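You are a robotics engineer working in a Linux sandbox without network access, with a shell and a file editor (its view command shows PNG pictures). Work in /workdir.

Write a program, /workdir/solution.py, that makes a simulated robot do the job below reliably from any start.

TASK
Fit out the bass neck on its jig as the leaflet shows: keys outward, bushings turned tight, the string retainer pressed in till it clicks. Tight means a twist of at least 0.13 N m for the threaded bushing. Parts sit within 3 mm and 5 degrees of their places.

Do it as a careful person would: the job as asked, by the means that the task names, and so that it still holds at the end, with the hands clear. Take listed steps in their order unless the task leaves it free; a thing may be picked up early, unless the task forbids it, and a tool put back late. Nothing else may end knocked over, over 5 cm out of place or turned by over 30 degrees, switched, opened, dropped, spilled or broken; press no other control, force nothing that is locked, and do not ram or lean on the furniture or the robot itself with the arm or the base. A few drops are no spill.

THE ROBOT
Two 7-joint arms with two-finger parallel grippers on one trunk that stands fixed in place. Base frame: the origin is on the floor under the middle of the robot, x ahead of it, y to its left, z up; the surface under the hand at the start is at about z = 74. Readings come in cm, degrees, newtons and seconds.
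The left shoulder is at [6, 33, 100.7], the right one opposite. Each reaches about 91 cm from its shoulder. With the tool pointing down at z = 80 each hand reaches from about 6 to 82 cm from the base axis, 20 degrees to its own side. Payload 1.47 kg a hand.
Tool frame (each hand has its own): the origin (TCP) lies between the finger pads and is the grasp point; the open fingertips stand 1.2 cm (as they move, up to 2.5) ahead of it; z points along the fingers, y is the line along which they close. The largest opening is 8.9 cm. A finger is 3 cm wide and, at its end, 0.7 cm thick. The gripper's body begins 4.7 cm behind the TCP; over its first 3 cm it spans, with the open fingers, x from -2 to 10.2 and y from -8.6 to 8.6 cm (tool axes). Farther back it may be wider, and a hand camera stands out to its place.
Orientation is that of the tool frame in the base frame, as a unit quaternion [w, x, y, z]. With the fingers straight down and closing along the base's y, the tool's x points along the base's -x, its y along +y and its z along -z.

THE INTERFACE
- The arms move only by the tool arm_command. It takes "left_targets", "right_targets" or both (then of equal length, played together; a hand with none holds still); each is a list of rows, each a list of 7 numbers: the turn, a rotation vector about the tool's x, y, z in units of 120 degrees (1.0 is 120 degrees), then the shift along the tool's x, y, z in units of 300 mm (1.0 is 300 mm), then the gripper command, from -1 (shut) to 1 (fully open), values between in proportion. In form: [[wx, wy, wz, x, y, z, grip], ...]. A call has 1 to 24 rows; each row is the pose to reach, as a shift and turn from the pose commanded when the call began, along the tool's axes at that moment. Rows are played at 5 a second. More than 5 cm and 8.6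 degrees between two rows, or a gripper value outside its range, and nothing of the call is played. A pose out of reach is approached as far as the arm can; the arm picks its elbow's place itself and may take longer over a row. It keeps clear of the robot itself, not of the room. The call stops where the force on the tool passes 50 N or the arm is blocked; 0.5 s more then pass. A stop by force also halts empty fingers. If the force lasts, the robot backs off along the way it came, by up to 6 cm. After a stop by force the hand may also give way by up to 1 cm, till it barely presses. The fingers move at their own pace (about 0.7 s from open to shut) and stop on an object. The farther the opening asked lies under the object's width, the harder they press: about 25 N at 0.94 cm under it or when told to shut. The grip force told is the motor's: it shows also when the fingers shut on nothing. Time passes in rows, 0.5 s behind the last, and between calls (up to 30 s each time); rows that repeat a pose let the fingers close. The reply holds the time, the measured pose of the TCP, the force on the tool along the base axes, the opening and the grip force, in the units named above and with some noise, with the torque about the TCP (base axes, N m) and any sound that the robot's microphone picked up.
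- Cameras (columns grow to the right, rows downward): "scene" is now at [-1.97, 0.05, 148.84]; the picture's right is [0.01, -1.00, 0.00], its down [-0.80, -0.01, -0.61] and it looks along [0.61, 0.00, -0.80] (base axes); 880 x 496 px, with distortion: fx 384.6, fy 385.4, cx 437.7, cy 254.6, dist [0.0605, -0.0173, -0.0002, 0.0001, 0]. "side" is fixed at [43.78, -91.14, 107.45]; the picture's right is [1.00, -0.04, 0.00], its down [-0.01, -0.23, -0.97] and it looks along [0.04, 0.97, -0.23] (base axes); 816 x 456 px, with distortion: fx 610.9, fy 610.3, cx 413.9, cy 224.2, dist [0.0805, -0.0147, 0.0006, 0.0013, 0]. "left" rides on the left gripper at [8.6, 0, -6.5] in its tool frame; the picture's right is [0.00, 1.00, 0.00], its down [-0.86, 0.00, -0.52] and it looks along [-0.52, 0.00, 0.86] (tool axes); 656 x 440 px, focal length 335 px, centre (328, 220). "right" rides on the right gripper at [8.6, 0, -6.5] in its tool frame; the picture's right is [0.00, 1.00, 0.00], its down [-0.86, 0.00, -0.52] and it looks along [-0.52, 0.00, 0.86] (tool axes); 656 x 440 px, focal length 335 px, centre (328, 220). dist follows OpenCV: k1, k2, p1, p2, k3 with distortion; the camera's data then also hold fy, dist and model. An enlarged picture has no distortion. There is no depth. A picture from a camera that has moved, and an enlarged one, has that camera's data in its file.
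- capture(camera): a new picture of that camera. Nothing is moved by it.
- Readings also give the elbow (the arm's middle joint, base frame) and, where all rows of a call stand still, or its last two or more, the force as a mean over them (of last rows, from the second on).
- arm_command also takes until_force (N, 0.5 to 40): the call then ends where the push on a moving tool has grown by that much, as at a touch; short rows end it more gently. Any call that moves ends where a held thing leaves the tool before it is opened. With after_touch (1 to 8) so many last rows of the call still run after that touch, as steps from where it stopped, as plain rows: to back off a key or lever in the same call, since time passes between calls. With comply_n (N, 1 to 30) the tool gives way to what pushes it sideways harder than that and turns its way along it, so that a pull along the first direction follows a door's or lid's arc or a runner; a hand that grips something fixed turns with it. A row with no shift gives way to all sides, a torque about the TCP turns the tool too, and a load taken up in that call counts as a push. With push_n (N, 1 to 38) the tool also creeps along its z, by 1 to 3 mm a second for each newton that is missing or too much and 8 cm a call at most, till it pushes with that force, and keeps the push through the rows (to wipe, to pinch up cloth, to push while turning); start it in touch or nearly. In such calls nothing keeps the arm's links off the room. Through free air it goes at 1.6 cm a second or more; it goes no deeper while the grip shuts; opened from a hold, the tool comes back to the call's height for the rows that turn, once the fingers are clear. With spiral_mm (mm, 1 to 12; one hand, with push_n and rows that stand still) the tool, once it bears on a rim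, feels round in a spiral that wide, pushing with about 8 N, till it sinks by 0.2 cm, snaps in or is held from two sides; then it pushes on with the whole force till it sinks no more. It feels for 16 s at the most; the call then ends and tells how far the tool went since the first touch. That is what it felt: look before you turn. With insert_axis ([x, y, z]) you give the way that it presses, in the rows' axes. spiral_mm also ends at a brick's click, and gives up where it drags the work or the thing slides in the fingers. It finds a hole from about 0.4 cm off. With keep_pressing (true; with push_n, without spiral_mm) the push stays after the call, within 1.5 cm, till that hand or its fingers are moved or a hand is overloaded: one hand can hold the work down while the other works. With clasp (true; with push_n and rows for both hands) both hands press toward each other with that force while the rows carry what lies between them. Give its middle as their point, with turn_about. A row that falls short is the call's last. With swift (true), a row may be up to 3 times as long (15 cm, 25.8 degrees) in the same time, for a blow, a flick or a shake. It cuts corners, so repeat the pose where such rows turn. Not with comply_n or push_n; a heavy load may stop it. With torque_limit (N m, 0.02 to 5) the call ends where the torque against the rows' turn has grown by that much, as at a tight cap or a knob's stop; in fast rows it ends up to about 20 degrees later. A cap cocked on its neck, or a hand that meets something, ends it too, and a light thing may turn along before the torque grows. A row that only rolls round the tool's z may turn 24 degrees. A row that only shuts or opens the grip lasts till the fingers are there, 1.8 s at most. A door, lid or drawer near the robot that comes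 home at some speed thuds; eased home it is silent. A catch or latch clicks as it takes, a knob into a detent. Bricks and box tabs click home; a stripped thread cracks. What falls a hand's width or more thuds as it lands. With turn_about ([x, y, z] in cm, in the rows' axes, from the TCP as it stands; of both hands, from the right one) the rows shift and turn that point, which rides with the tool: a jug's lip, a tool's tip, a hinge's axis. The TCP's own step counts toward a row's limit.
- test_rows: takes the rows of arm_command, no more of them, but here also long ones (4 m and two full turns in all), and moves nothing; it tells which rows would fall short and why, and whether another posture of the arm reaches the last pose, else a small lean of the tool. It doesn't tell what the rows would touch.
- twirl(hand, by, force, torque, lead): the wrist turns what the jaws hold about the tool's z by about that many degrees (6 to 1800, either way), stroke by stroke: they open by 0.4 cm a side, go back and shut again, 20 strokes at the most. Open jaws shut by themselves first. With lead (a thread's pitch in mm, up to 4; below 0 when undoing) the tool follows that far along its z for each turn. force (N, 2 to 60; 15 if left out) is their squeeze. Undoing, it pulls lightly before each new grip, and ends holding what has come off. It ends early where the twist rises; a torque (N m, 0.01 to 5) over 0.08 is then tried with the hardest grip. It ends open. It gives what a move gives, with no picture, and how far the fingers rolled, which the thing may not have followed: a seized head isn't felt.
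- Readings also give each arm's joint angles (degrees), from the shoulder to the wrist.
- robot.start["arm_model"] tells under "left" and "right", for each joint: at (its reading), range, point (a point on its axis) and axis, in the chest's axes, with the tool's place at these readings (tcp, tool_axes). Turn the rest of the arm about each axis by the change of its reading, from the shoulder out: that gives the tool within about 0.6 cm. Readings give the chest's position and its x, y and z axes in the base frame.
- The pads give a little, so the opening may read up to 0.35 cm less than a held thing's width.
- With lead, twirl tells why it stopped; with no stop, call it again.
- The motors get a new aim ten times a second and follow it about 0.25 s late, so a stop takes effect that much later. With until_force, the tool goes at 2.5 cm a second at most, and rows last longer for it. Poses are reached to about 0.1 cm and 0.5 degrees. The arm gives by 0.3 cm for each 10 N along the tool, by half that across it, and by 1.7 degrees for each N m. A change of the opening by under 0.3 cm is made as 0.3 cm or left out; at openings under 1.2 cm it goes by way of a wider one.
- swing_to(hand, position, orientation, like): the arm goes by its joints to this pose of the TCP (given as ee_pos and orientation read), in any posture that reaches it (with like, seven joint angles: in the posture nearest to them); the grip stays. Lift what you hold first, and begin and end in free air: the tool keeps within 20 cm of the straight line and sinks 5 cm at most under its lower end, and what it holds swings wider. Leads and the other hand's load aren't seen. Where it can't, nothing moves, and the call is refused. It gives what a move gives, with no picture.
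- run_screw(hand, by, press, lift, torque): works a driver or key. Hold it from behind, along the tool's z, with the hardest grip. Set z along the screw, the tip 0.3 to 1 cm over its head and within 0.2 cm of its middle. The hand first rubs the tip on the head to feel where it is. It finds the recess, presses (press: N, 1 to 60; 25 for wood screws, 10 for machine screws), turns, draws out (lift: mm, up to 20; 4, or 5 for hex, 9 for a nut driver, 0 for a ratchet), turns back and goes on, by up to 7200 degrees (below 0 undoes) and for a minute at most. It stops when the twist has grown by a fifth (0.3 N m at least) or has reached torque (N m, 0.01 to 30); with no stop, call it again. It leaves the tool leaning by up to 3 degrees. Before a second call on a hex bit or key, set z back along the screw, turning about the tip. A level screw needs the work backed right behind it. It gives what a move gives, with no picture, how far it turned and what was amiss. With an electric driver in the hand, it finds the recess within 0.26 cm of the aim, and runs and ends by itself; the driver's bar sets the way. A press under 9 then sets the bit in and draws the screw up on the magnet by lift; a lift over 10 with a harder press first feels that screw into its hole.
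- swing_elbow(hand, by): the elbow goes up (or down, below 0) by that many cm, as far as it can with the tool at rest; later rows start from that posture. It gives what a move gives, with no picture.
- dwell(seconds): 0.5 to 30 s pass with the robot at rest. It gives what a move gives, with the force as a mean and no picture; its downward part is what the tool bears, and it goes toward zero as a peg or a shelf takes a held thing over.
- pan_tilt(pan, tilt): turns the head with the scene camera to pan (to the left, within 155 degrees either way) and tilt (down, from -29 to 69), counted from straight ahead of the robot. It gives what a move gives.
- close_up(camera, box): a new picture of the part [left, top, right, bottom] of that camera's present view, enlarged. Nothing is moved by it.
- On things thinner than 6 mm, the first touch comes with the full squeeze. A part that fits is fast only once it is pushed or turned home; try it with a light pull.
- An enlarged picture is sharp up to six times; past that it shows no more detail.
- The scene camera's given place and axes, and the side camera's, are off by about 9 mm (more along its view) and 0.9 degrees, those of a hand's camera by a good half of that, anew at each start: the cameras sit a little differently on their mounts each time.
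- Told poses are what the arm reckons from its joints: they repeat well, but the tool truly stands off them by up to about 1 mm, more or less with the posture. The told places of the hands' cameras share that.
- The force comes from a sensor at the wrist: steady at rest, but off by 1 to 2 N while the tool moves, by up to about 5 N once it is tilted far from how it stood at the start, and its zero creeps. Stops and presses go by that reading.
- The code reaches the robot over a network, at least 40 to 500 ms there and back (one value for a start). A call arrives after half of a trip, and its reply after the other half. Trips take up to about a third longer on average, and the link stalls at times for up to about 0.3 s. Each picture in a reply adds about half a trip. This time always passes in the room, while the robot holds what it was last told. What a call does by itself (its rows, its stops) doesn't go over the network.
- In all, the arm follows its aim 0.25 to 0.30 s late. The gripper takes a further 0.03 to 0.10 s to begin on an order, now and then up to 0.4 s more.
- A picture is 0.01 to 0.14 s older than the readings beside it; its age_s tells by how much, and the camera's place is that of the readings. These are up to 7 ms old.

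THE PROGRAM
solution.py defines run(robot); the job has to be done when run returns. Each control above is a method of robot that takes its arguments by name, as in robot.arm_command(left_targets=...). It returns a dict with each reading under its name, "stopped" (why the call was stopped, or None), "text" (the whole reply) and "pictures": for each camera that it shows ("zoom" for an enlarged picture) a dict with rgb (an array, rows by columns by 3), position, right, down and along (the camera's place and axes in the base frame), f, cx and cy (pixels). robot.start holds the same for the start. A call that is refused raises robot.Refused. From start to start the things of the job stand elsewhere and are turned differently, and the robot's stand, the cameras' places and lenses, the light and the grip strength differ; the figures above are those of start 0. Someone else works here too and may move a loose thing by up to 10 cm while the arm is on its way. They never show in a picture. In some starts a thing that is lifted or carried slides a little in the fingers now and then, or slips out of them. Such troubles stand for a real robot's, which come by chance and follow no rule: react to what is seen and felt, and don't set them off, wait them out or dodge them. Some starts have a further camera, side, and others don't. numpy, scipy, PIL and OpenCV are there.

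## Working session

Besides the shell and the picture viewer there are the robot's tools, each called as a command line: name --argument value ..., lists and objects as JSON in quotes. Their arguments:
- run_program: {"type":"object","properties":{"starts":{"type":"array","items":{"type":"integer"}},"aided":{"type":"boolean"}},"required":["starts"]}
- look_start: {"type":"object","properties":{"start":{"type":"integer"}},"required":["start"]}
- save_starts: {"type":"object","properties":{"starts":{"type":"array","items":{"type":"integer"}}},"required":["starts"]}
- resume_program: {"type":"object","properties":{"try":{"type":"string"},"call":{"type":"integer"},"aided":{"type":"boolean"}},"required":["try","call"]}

Start 0 reads:
time: 0.0
left_ee_pos: [42.6, 18.07, 104.87]
left_orientation: [0.0, -0.001, 1.0, 0.0]
left_contact_force: [0.0, 0.0, 0.0]
left_wrist_torque: [0.0, 0.0, 0.0]
left_width: 8.87
left_gripper_force: 0.0
left_joint angles: [39.2, -16.9, -14.7, 120.2, -4.4, 76.2, -153.8]
left_elbow: [3.99, 36.3, 130.22]
right_ee_pos: [41.19, -21.02, 107.41]
right_orientation: [0.0, -0.002, 1.0, 0.0]
right_contact_force: [0.0, 0.0, 0.0]
right_wrist_torque: [0.0, 0.0, 0.0]
right_width: 8.87
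right_gripper_force: 0.0
right_joint angles: [79.3, -33.2, -45.1, 119.0, -22.9, 86.1, -139.3]
right_elbow: [7.29, -46.39, 127.21]
chest position: [0.01, 0.02, 100.68]
chest axes: [[1.0, 0.0004, 0.0], [-0.0004, 1.0, 0.0], [0.0, 0.0, 1.0]]
head pan, tilt: [0.4, 52.7]
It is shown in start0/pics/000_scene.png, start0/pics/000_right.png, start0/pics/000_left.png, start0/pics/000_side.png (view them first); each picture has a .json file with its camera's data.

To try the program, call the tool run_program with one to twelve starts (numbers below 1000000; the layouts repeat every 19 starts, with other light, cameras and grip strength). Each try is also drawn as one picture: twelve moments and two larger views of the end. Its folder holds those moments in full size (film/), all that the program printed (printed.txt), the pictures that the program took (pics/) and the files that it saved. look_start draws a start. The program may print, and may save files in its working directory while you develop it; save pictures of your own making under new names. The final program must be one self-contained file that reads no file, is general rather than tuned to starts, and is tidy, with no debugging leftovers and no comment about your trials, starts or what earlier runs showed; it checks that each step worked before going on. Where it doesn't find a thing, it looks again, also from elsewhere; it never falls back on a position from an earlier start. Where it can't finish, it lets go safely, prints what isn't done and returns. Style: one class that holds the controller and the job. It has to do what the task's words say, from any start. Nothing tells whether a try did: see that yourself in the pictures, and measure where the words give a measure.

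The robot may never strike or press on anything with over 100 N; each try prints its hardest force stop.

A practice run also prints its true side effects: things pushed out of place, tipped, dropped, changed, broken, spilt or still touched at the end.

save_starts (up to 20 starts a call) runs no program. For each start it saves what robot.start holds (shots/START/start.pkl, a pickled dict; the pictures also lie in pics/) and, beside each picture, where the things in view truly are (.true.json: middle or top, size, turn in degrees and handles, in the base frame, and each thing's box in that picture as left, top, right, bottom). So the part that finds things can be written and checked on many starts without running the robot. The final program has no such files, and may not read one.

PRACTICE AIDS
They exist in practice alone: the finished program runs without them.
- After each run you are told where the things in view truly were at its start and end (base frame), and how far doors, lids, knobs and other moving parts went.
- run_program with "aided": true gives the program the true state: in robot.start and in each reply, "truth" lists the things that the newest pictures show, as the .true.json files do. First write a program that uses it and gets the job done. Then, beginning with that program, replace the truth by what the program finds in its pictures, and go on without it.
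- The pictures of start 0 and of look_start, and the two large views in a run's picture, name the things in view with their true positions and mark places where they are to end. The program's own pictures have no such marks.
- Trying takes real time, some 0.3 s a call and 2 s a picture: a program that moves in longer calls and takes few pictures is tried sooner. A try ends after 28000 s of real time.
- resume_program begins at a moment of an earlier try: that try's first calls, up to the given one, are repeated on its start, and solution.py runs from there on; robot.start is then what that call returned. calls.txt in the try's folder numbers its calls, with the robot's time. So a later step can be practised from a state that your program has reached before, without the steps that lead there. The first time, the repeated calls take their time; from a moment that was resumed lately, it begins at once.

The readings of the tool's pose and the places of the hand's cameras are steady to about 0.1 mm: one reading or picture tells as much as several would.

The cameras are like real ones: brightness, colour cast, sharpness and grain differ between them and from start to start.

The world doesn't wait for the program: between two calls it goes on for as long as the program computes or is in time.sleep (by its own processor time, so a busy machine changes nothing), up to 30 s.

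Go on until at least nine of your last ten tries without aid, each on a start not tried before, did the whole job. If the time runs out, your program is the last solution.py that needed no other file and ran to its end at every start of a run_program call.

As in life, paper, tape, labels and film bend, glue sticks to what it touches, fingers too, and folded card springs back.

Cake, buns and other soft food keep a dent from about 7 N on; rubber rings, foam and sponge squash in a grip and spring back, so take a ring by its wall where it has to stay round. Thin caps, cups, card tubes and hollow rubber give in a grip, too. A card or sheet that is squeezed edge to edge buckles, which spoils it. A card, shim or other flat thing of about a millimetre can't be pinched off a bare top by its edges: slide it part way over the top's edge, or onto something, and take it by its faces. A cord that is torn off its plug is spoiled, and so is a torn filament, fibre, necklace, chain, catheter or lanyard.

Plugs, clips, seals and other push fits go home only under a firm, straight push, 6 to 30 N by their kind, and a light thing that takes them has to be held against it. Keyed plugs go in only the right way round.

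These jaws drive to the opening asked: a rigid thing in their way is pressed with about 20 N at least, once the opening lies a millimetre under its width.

```bash
cd /workdir; ls -laR . | head -50; cat start0/pics/*.json; nproc; python3 -V
```

```text
.:
total 16
drwxr-xr-x  4 agent agent 4096 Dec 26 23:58 .
drwxr-xr-x 22 root  root  4096 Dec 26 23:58 ..
drwxr-xr-x  2 agent agent 4096 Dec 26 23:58 pics
drwxr-xr-x  3 agent agent 4096 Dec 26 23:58 start0

./pics:
total 8
drwxr-xr-x 2 agent agent 4096 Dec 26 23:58 .
drwxr-xr-x 4 agent agent 4096 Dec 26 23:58 ..

./start0:
total 12
drwxr-xr-x 3 agent agent 4096 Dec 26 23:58 .
drwxr-xr-x 4 agent agent 4096 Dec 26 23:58 ..
drwxr-xr-x 2 agent agent 4096 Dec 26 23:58 pics

./start0/pics:
total 2008
drwxr-xr-x 2 agent agent   4096 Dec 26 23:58 .
drwxr-xr-x 3 agent agent   4096 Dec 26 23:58 ..
-rw-r--r-- 1 agent agent    193 Jan  1  1970 000_left.json
-rw-r--r-- 1 agent agent 432047 Jan  1  1970 000_left.png
-rw-r--r-- 1 agent agent    195 Jan  1  1970 000_right.json
-rw-r--r-- 1 agent agent 377654 Jan  1  1970 000_right.png
-rw-r--r-- 1 agent agent    271 Jan  1  1970 000_scene.json
-rw-r--r-- 1 agent agent 633343 Jan  1  1970 000_scene.png
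-rw-r--r-- 1 agent agent    274 Jan  1  1970 000_side.json
-rw-r--r-- 1 agent agent 580587 Jan  1  1970 000_side.png
{"position": [33.85, 18.07, 111.24], "right": [-0.0028, 1.0, -0.0011], "down": [0.8558, 0.003, 0.5174], "along": [0.5174, 0.0006, -0.8558], "f": 334.6, "cx": 328.0, "cy": 220.0, "age_s": 0.093}{"position": [32.53, -21.11, 113.86], "right": [-0.0049, 1.0, -0.0015], "down": [0.8551, 0.0049, 0.5184], "along": [0.5184, 0.0012, -0.8551], "f": 334.6, "cx": 328.0, "cy": 220.0, "age_s": 0.121}{"position": [-1.97, 0.05, 148.84], "right": [0.0074, -1.0, 0.0], "down": [-0.7951, -0.0059, -0.6065], "along": [0.6065, 0.0045, -0.7951], "f": 384.6, "cx": 437.7, "cy": 254.6, "fy": 385.4, "dist": [0.0605, -0.0173, -0.0002, 0.0001, 0], "model": "radial", "age_s": 0.103}{"position": [43.78, -91.14, 107.45], "right": [0.9991, -0.0415, 0.0], "down": [-0.0096, -0.2313, -0.9728], "along": [0.0403, 0.972, -0.2315], "f": 610.9, "cx": 413.9, "cy": 224.2, "fy": 610.3, "dist": [0.0805, -0.0147, 0.0006, 0.0013, 0], "model": "radial", "age_s": 0.099}2
Python 3.13.15
```

View /workdir/start0/pics/000_scene.png

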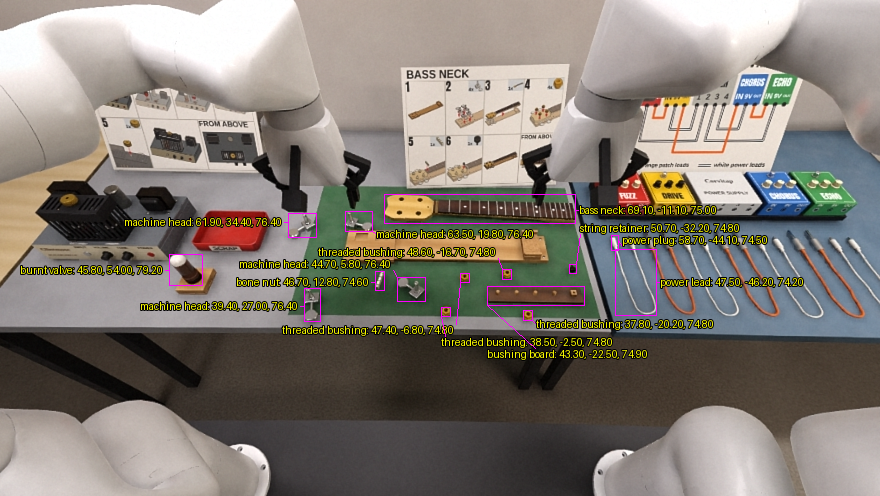

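View /workdir/start0/pics/000_right.png

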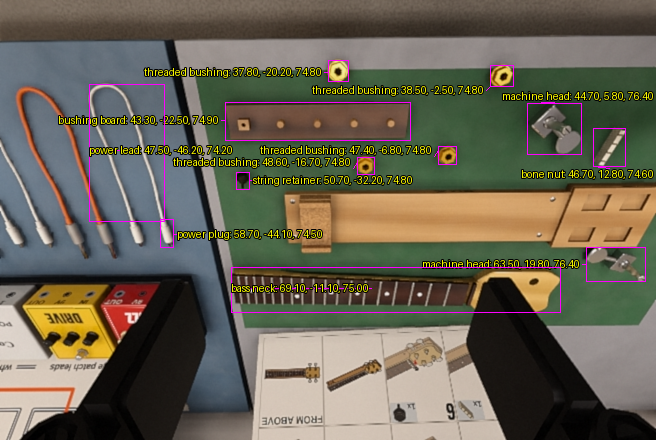

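View /workdir/start0/pics/000_left.png

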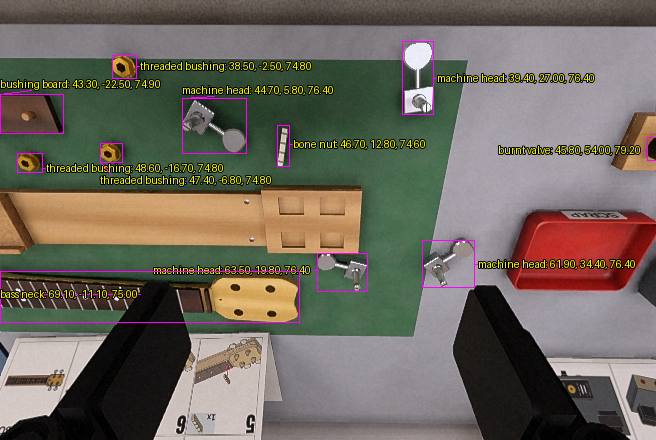

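View /workdir/start0/pics/000_side.png

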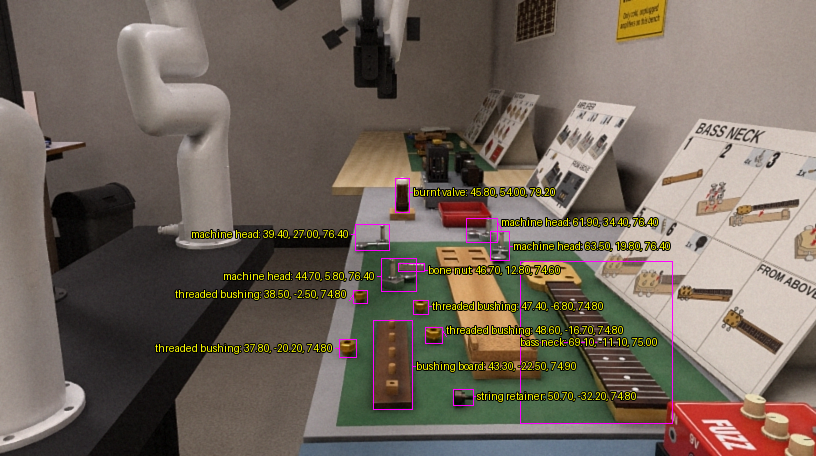

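```bash
cd /workdir; cat > solution.py <<'EOF'
import numpy as np, pickle
from PIL import Image
def run(robot):
    print({k:v for k,v in robot.start.items() if k not in ('pictures',)})
    r=robot.close_up(camera='scene', box=[395,55,585,195])
    print(r['text'])
    for i,b in enumerate([[400,75,490,135],[480,75,570,135],[400,130,490,190],[480,130,570,190],[330,185,470,270],[460,185,600,270],[350,255,480,330],[470,255,600,330]]):
        r=robot.close_up(camera='scene', box=b)
    print(r.keys(), r['pictures'].keys(), {k:(v if k!='rgb' else v.shape) for k,v in r['pictures']['zoom'].items()})
EOF
```

```text
(no output)
```

run_program --starts '[0]' --aided true

```text
start 0: the program ran to its end; ended at 2 s after 9 calls; force stops 0; side effects: none; picture: runs/001_start0/film.png
truly, at the start (base frame, cm): machine head middle [61.9, 34.4, 76.4], turned -137.0 degrees; machine head middle [63.5, 19.8, 76.4], turned -17.0 degrees; machine head middle [44.7, 5.8, 76.4], turned 143.0 degrees; machine head middle [39.4, 27.0, 76.4], turned -82.0 degrees; bass neck middle [69.1, -11.1, 75.0], turned -92.0 degrees; bone nut middle [46.7, 12.8, 74.6], turned -101.0 degrees; threaded bushing middle [37.8, -20.2, 74.8], turned 78.0 degrees; threaded bushing middle [48.6, -16.7, 74.8], turned -25.0 degrees; threaded bushing middle [47.4, -6.8, 74.8], turned 141.0 degrees; threaded bushing middle [38.5, -2.5, 74.8], turned -157.0 degrees; string retainer middle [50.7, -32.2, 74.8], turned -6.0 degrees; bushing board middle [43.3, -22.5, 74.9], turned -90.0 degrees; power lead middle [47.5, -46.2, 74.2]; power plug middle [58.7, -44.1, 74.5], turned 90.0 degrees; burnt valve middle [45.8, 54.0, 79.2], turned -90.0 degrees
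truly, at the end (base frame, cm): machine head middle [61.9, 34.4, 76.4], turned -137.0 degrees; machine head middle [63.5, 19.8, 76.4], turned -17.0 degrees; machine head middle [44.7, 5.8, 76.4], turned 143.0 degrees; machine head middle [39.4, 27.0, 76.4], turned -82.0 degrees; bass neck middle [69.1, -11.1, 75.0], turned -92.0 degrees; bone nut middle [46.7, 12.8, 74.6], turned -101.0 degrees; threaded bushing middle [37.8, -20.2, 74.8], turned 78.0 degrees; threaded bushing middle [48.6, -16.7, 74.8], turned -25.0 degrees; threaded bushing middle [47.4, -6.8, 74.8], turned 141.0 degrees; threaded bushing middle [38.5, -2.5, 74.8], turned -157.0 degrees; string retainer middle [50.7, -32.2, 74.8], turned -6.0 degrees; bushing board middle [43.3, -22.5, 74.9], turned -90.0 degrees; power lead middle [47.5, -46.2, 74.2]; power plug middle [58.7, -44.1, 74.5], turned 90.0 degrees; burnt valve middle [45.8, 54.0, 79.2], turned -90.0 degrees
 'foot_top_z': [74.0, 75.6]}, {'name': 'bushing board', 'centre': [43.3, -22.5, 74.9], 'size': [21.0, 4.0, 1.8], 'yaw': -90.0, 'tilt': 0, 'foot_top_z': [74.0, 75.8]}, {'name': 'power lead', 'centre': [47.5, -46.2, 74.2], 'corners': [[39.6, -44.9, 74.2], [39.9, -47.8, 74.2], [56.6, -48.3, 74.5], [56.6, -44.1, 74.5]], 'top_z': 74.5}, {'name': 'power plug', 'centre': [58.7, -44.1, 74.5], 'size': [1.1, 1.1, 4.5], 'yaw': 90.0, 'tilt': 90, 'foot_top_z': [74.0, 75.1]}, {'name': 'burnt valve', 'centre': [45.8, 54.0, 79.2], 'size': [3.2, 3.2, 9.1], 'yaw': -90.0, 'tilt': 0, 'foot_top_z': [74.7, 83.8]}], 'arm_model': {'left': {'at': [39.22, -16.87, -14.72, 120.2, -4.38, 76.2, -153.82], 'range': [[-175.0, 175.0], [-116.0, 118.0], [-175.0, 175.0], [-3.0, 181.0], [-175.0, 175.0], [-95.0, 178.0], [-175.0, 175.0]], 'point': [[6.0, 33.0, 0.0], [6.0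, 33.0, 0.0], [-0.59, 38.38, 28.04], [4.02, 36.34, 29.51], [35.79, 21.4, 28.84], [35.79, 21.4, 28.84], [42.61, 18.06, 19.14]], 'axis': [[0.0, 0.0, -1.0], [0.6322, 0.7748, 0.0], [0.2249, -0.1835, -0.957], [0.423, 0.9031, -0.0738], [-0.8717, 0.4278, 0.2388], [0.4407, 0.8977, 0.0003], [0.0002, -0.0004, 1.0]], 'slides': [False, False, False, False, False, False, False], 'tcp': [42.61, 18.06, 4.16], 'tool_axes': [[-1.0, -0.0005, 0.0002], [-0.0005, 1.0, 0.0004], [-0.0002, 0.0004, -1.0]]}, 'right': {'at': [79.26, -33.21, -45.11, 118.96, -22.92, 86.13, -139.3], 'range': [[-175.0, 175.0], [-116.0, 118.0], [-175.0, 175.0], [-3.0, 181.0], [-175.0, 175.0], [-95.0, 178.0], [-175.0, 175.0]], 'point': [[6.0, -33.0, 0.0], [6.0, -33.0, 0.0], [3.01, -48.76, 24.52], [7.24, -46.41, 26.54], [35.42, -26.03, 31.38], [35.42, -26.03, 31.38], [41.18, -21.06, 21.68]], 'axis': [[0.0, 0.0, 1.0], [-0.9825, 0.1864, 0.0], [-0.1021, -0.538, 0.8367], [-0.5829, 0.7139, 0.388], [0.7548, 0.6526, -0.0669], [-0.6541, 0.7564, -0.0006], [0.0008, -0.0001, -1.0]], 'slides': [False, False, False, False, False, False, False], 'tcp': [41.19, -21.06, 6.7], 'tool_axes': [[-1.0, -0.0025, -0.0008], [-0.0025, 1.0, -0.0001], [0.0008, -0.0001, -1.0]]}}}
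3.62 times; it has an f, cx and cy of its own
dict_keys(['stopped', 'text', '6.66 times; it has an f, cx and cy of its own', 'truth', 'pictures']) dict_keys(['zoom']) {'position': array([-1.9700e+00,  5.0000e-02,  1.4884e+02]), 'right': array([ 0.007, -1.   ,  0.   ]), 'down': array([-0.7951, -0.0056, -0.6065]), 'along': array([ 0.6065,  0.0042, -0.7951]), 'f': 2562.5, 'cx': -202.5, 'cy': -2.7, 'age_s': 0.118, 'rgb': (497, 880, 3)}
```

save_starts --starts '[0,1,2,3,4,5,6,7,8,9,10,11,12,13,14,15,16,17,18]'

```text
shots/0: start.pkl, pics/000_scene.true.json, pics/000_right.true.json, pics/000_left.true.json, pics/000_side.true.json
shots/1: start.pkl, pics/000_scene.true.json, pics/000_right.true.json, pics/000_left.true.json, pics/000_side.true.json
shots/2: start.pkl, pics/000_scene.true.json, pics/000_right.true.json, pics/000_left.true.json, pics/000_side.true.json
shots/3: start.pkl, pics/000_scene.true.json, pics/000_right.true.json, pics/000_left.true.json, pics/000_side.true.json
shots/4: start.pkl, pics/000_scene.true.json, pics/000_right.true.json, pics/000_left.true.json, pics/000_side.true.json
shots/5: start.pkl, pics/000_scene.true.json, pics/000_right.true.json, pics/000_left.true.json, pics/000_side.true.json
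shots/6: start.pkl, pics/000_scene.true.json, pics/000_right.true.json, pics/000_left.true.json, pics/000_side.true.json
shots/7: start.pkl, pics/000_scene.true.json, pics/000_right.true.json, pics/000_left.true.json, pics/000_side.true.json
shots/8: start.pkl, pics/000_scene.true.json, pics/000_right.true.json, pics/000_left.true.json, pics/000_side.true.json
shots/9: start.pkl, pics/000_scene.true.json, pics/000_right.true.json, pics/000_left.true.json, pics/000_side.true.json
shots/10: start.pkl, pics/000_scene.true.json, pics/000_right.true.json, pics/000_left.true.json, pics/000_side.true.json
shots/11: start.pkl, pics/000_scene.true.json, pics/000_right.true.json, pics/000_left.true.json, pics/000_side.true.json
shots/12: start.pkl, pics/000_scene.true.json, pics/000_right.true.json, pics/000_left.true.json, pics/000_side.true.json
shots/13: start.pkl, pics/000_scene.true.json, pics/000_right.true.json, pics/000_left.true.json, pics/000_side.true.json
shots/14: start.pkl, pics/000_scene.true.json, pics/000_right.true.json, pics/000_left.true.json, pics/000_side.true.json
shots/15: start.pkl, pics/000_scene.true.json, pics/000_right.true.json, pics/000_left.true.json, pics/000_side.true.json
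shots/16: start.pkl, pics/000_scene.true.json, pics/000_right.true.json, pics/000_left.true.json, pics/000_side.true.json
shots/17: start.pkl, pics/000_scene.true.json, pics/000_right.true.json, pics/000_left.true.json, pics/000_side.true.json
shots/18: start.pkl, pics/000_scene.true.json, pics/000_right.true.json, pics/000_left.true.json, pics/000_side.true.json
```

```bash
cd /workdir; ls -R runs/001_start0; head -c 6000 runs/001_start0/printed.txt; echo; cat runs/001_start0/calls.txt; cat shots/0/pics/000_scene.true.json
```

```text
runs/001_start0:
calls.txt
film
film.png
pics
printed.txt
solution.py

runs/001_start0/film:
00_0s.png
01_0s.png
02_0s.png
03_0s.png
04_0s.png
05_0s.png
06_2s.png
07_2s.png
08_2s.png
09_2s.png
10_2s.png
11_2s.png

runs/001_start0/pics:
000_left.json
000_left.png
000_right.json
000_right.png
000_scene.json
000_scene.png
000_side.json
000_side.png
001_zoom.json
001_zoom.png
002_zoom.json
002_zoom.png
003_zoom.json
003_zoom.png
004_zoom.json
004_zoom.png
005_zoom.json
005_zoom.png
006_zoom.json
006_zoom.png
007_zoom.json
007_zoom.png
008_zoom.json
008_zoom.png
009_zoom.json
009_zoom.png
{'stopped': None, 'text': 'time: 0.0\nleft_ee_pos: [42.6, 18.07, 104.87]\nleft_orientation: [0.0, -0.001, 1.0, 0.0]\nleft_contact_force: [0.0, 0.0, 0.0]\nleft_wrist_torque: [0.0, 0.0, 0.0]\nleft_width: 8.87\nleft_gripper_force: 0.0\nleft_joint angles: [39.2, -16.9, -14.7, 120.2, -4.4, 76.2, -153.8]\nleft_elbow: [3.99, 36.3, 130.22]\nright_ee_pos: [41.19, -21.02, 107.41]\nright_orientation: [0.0, -0.002, 1.0, 0.0]\nright_contact_force: [0.0, 0.0, 0.0]\nright_wrist_torque: [0.0, 0.0, 0.0]\nright_width: 8.87\nright_gripper_force: 0.0\nright_joint angles: [79.3, -33.2, -45.1, 119.0, -22.9, 86.1, -139.3]\nright_elbow: [7.29, -46.39, 127.21]\nchest position: [0.01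, 0.02, 100.68]\nchest axes: [[1.0, 0.0004, 0.0], [-0.0004, 1.0, 0.0], [0.0, 0.0, 1.0]]\nhead pan, tilt: [0.4, 52.7]', 'time': 0.0, 'left_ee_pos': [42.6, 18.07, 104.87], 'left_orientation': [0.0, -0.001, 1.0, 0.0], 'left_contact_force': [0.0, 0.0, 0.0], 'left_wrist_torque': [0.0, 0.0, 0.0], 'left_width': 8.87, 'left_gripper_force': 0.0, 'left_joint angles': [39.2, -16.9, -14.7, 120.2, -4.4, 76.2, -153.8], 'left_elbow': [3.99, 36.3, 130.22], 'right_ee_pos': [41.19, -21.02, 107.41], 'right_orientation': [0.0, -0.002, 1.0, 0.0], 'right_contact_force': [0.0, 0.0, 0.0], 'right_wrist_torque': [0.0, 0.0, 0.0], 'right_width': 8.87, 'right_gripper_force': 0.0, 'right_joint angles': [79.3, -33.2, -45.1, 119.0, -22.9, 86.1, -139.3], 'right_elbow': [7.29, -46.39, 127.21], 'chest position': [0.01, 0.02, 100.68], 'chest axes': [[1.0, 0.0004, 0.0], [-0.0004, 1.0, 0.0], [0.0, 0.0, 1.0]], 'head pan, tilt': [0.4, 52.7], 'truth': [{'name': 'machine head', 'centre': [61.9, 34.4, 76.4], 'size': [3.0, 6.6, 4.8], 'yaw': -137.0, 'tilt': 0, 'foot_top_z': [74.0, 78.8]}, {'name': 'machine head', 'centre': [63.5, 19.8, 76.4], 'size': [3.0, 6.6, 4.8], 'yaw': -17.0, 'tilt': 0, 'foot_top_z': [74.0, 78.8]}, {'name': 'machine head', 'centre': [44.7, 5.8, 76.4], 'size': [3.0, 6.6, 4.8], 'yaw': 143.0, 'tilt': 0, 'foot_top_z': [74.0, 78.8]}, {'name': 'machine head', 'centre': [39.4, 27.0, 76.4], 'size': [3.0, 6.6, 4.8], 'yaw': -82.0, 'tilt': 0, 'foot_top_z': [74.0, 78.8]}, {'name': 'bass neck', 'centre': [69.1, -11.1, 75.0], 'size': [49.5, 8.8, 2.1], 'yaw': -92.0, 'tilt': 0, 'foot_top_z': [74.0, 76.1]}, {'name': 'bone nut', 'centre': [46.7, 12.8, 74.6], 'size': [0.6, 4.4, 1.2], 'yaw': -101.0, 'tilt': 0, 'foot_top_z': [74.0, 75.2]}, {'name': 'threaded bushing', 'centre': [37.8, -20.2, 74.8], 'size': [1.9, 2.0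, 1.6], 'yaw': 78.0, 'tilt': 0, 'foot_top_z': [74.0, 75.6]}, {'name': 'threaded bushing', 'centre': [48.6, -16.7, 74.8], 'size': [1.9, 2.0, 1.6], 'yaw': -25.0, 'tilt': 0, 'foot_top_z': [74.0, 75.6]}, {'name': 'threaded bushing', 'centre': [47.4, -6.8, 74.8], 'size': [1.9, 2.0, 1.6], 'yaw': 141.0, 'tilt': 0, 'foot_top_z': [74.0, 75.6]}, {'name': 'threaded bushing', 'centre': [38.5, -2.5, 74.8], 'size': [1.9, 2.0, 1.6], 'yaw': -157.0, 'tilt': 0, 'foot_top_z': [74.0, 75.6]}, {'name': 'string retainer', 'centre': [50.7, -32.2, 74.8], 'size': [1.6, 1.6, 2.0], 'yaw': -6.0, 'tilt': 90, 'foot_top_z': [74.0, 75.6]}, {'name': 'bushing board', 'centre': [43.3, -22.5, 74.9], 'size': [21.0, 4.0, 1.8], 'yaw': -90.0, 'tilt': 0, 'foot_top_z': [74.0, 75.8]}, {'name': 'power lead', 'centre': [47.5, -46.2, 74.2], 'corners': [[39.6, -44.9, 74.2], [39.9, -47.8, 74.2], [56.6, -48.3, 74.5], [56.6, -44.1, 74.5]], 'top_z': 74.5}, {'name': 'power plug', 'centre': [58.7, -44.1, 74.5], 'size': [1.1, 1.1, 4.5], 'yaw': 90.0, 'tilt': 90, 'foot_top_z': [74.0, 75.1]}, {'name': 'burnt valve', 'centre': [45.8, 54.0, 79.2], 'size': [3.2, 3.2, 9.1], 'yaw': -90.0, 'tilt': 0, 'foot_top_z': [74.7, 83.8]}], 'arm_model': {'left': {'at': [39.22, -16.87, -14.72, 120.2, -4.38, 76.2, -153.82], 'range': [[-175.0, 175.0], [-116.0, 118.0], [-175.0, 175.0], [-3.0, 181.0], [-175.0, 175.0], [-95.0, 178.0], [-175.0, 175.0]], 'point': [[6.0, 33.0, 0.0], [6.0, 33.0, 0.0], [-0.59, 38.38, 28.04], [4.02, 36.34, 29.51], [35.79, 21.4, 28.84], [35.79, 21.4, 28.84], [42.61, 18.06, 19.14]], 'axis': [[0.0, 0.0, -1.0], [0.6322, 0.7748, 0.0], [0.2249, -0.1835, -0.957], [0.423, 0.9031, -0.0738], [-0.8717, 0.4278, 0.2388], [0.4407, 0.8977, 0.0003], [0.0002, -0.0004, 1.0]], 'slides': [False, False, False, False, False, False, False], 'tcp':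 [42.61, 18.06, 4.16], 'tool_axes': [[-1.0, -0.0005, 0.0002], [-0.0005, 1.0, 0.0004], [-0.0002, 0.0004, -1.0]]}, 'right': {'at': [79.26, -33.21, -45.11, 118.96, -22.92, 86.13, -139.3], 'range': [[-175.0, 175.0], [-116.0, 118.0], [-175.0, 175.0], [-3.0, 181.0], [-175.0, 175.0], [-95.0, 178.0], [-175.0, 175.0]], 'point': [[6.0, -33.0, 0.0], [6.0, -33.0, 0.0], [3.01, -48.76, 24.52], [7.24, -46.41, 26.54], [35.42, -26.03, 31.38], [35.42, -26.03, 31.38], [41.18, -21.06, 21.68]], 'axis': [[0.0, 0.0, 1.0], [-0.9825, 0.1864, 0.0], [-0.1021, -0.538, 0.8367], [-0.5829, 0.7139, 0.388], [0.7548, 0.6526, -0.0669], [-0.6541, 0.7564, -0.0006], [0.0008, -0.0001, -1.0]], 'slides': [False, False, False, False, False, False, False], 'tcp': [41.19, -21.06, 6.7], 'tool_axes': [[-1.0, -0.0025, -0.0008], [-0.0025, 1.0, -0.0001], [0.0008, -0.0001, -1.0]]}}}
3.62 times; it has an f, cx and cy of its own
dict_keys(['stopped', 'text', '6.66 times; it has an f, cx and cy of its own', 'truth', 'pictures']) dict_keys(['zoom']) {'position': array([-1.9700e+00,  5.0000e-02,  1.4884e+02]), 'right': array([ 0.007, -1.   ,  0.   ]), 'down': array([-0.7951, -0.0056, -0.6065]), 'along': array([ 0.6065,  0.0042, -0.7951]), 'f': 2562.5, 'cx': -202.5, 'cy': -2.7, 'age_s': 0.118, 'rgb': (497, 880, 3)}

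1 0.1 s close_up
2 0.4 s close_up
3 0.6 s close_up
4 0.8 s close_up
5 1.1 s close_up
6 1.3 s close_up
7 1.5 s close_up
8 1.7 s close_up
9 1.9 s close_up
{"time_s": 0.0, "things": [{"name": "machine head", "centre": [61.9, 34.4, 76.4], "size": [3.0, 6.6, 4.8], "yaw": -137.0, "tilt": 0, "foot_top_z": [74.0, 78.8], "box": [288, 213, 316, 237]}, {"name": "machine head", "centre": [63.5, 19.8, 76.4], "size": [3.0, 6.6, 4.8], "yaw": -17.0, "tilt": 0, "foot_top_z": [74.0, 78.8], "box": [345, 211, 372, 231]}, {"name": "machine head", "centre": [44.7, 5.8, 76.4], "size": [3.0, 6.6, 4.8], "yaw": 143.0, "tilt": 0, "foot_top_z": [74.0, 78.8], "box": [397, 277, 425, 301]}, {"name": "machine head", "centre": [39.4, 27.0, 76.4], "size": [3.0, 6.6, 4.8], "yaw": -82.0, "tilt": 0, "foot_top_z": [74.0, 78.8], "box": [304, 288, 320, 321]}, {"name": "bass neck", "centre": [69.1, -11.1, 75.0], "size": [49.5, 8.8, 2.1], "yaw": -92.0, "tilt": 0, "foot_top_z": [74.0, 76.1], "box": [384, 194, 575, 223]}, {"name": "bone nut", "centre": [46.7, 12.8, 74.6], "size": [0.6, 4.4, 1.2], "yaw": -101.0, "tilt": 0, "foot_top_z": [74.0, 75.2], "box": [375, 271, 384, 290]}, {"name": "threaded bushing", "centre": [37.8, -20.2, 74.8], "size": [1.9, 2.0, 1.6], "yaw": 78.0, "tilt": 0, "foot_top_z": [74.0, 75.6], "box": [523, 310, 532, 320]}, {"name": "threaded bushing", "centre": [48.6, -16.7, 74.8], "size": [1.9, 2.0, 1.6], "yaw": -25.0, "tilt": 0, "foot_top_z": [74.0, 75.6], "box": [502, 269, 511, 279]}, {"name": "threaded bushing", "centre": [47.4, -6.8, 74.8], "size": [1.9, 2.0, 1.6], "yaw": 141.0, "tilt": 0, "foot_top_z": [74.0, 75.6], "box": [460, 273, 469, 282]}, {"name": "threaded bushing", "centre": [38.5, -2.5, 74.8], "size": [1.9, 2.0, 1.6], "yaw": -157.0, "tilt": 0, "foot_top_z": [74.0, 75.6], "box":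 [441, 307, 450, 316]}, {"name": "string retainer", "centre": [50.7, -32.2, 74.8], "size": [1.6, 1.6, 2.0], "yaw": -6.0, "tilt": 90, "foot_top_z": [74.0, 75.6], "box": [569, 264, 576, 273]}, {"name": "bushing board", "centre": [43.3, -22.5, 74.9], "size": [21.0, 4.0, 1.8], "yaw": -90.0, "tilt": 0, "foot_top_z": [74.0, 75.8], "box": [487, 286, 584, 305]}, {"name": "power lead", "centre": [47.5, -46.2, 74.2], "corners": [[39.6, -44.9, 74.2], [39.9, -47.8, 74.2], [56.6, -48.3, 74.5], [56.6, -44.1, 74.5]], "top_z": 74.5, "box": [615, 249, 656, 315]}, {"name": "power plug", "centre": [58.7, -44.1, 74.5], "size": [1.1, 1.1, 4.5], "yaw": 90.0, "tilt": 90, "foot_top_z": [74.0, 75.1], "box": [611, 235, 618, 250]}, {"name": "burnt valve", "centre": [45.8, 54.0, 79.2], "size": [3.2, 3.2, 9.1], "yaw": -90.0, "tilt": 0, "foot_top_z": [74.7, 83.8], "box": [169, 254, 202, 285]}]}
```

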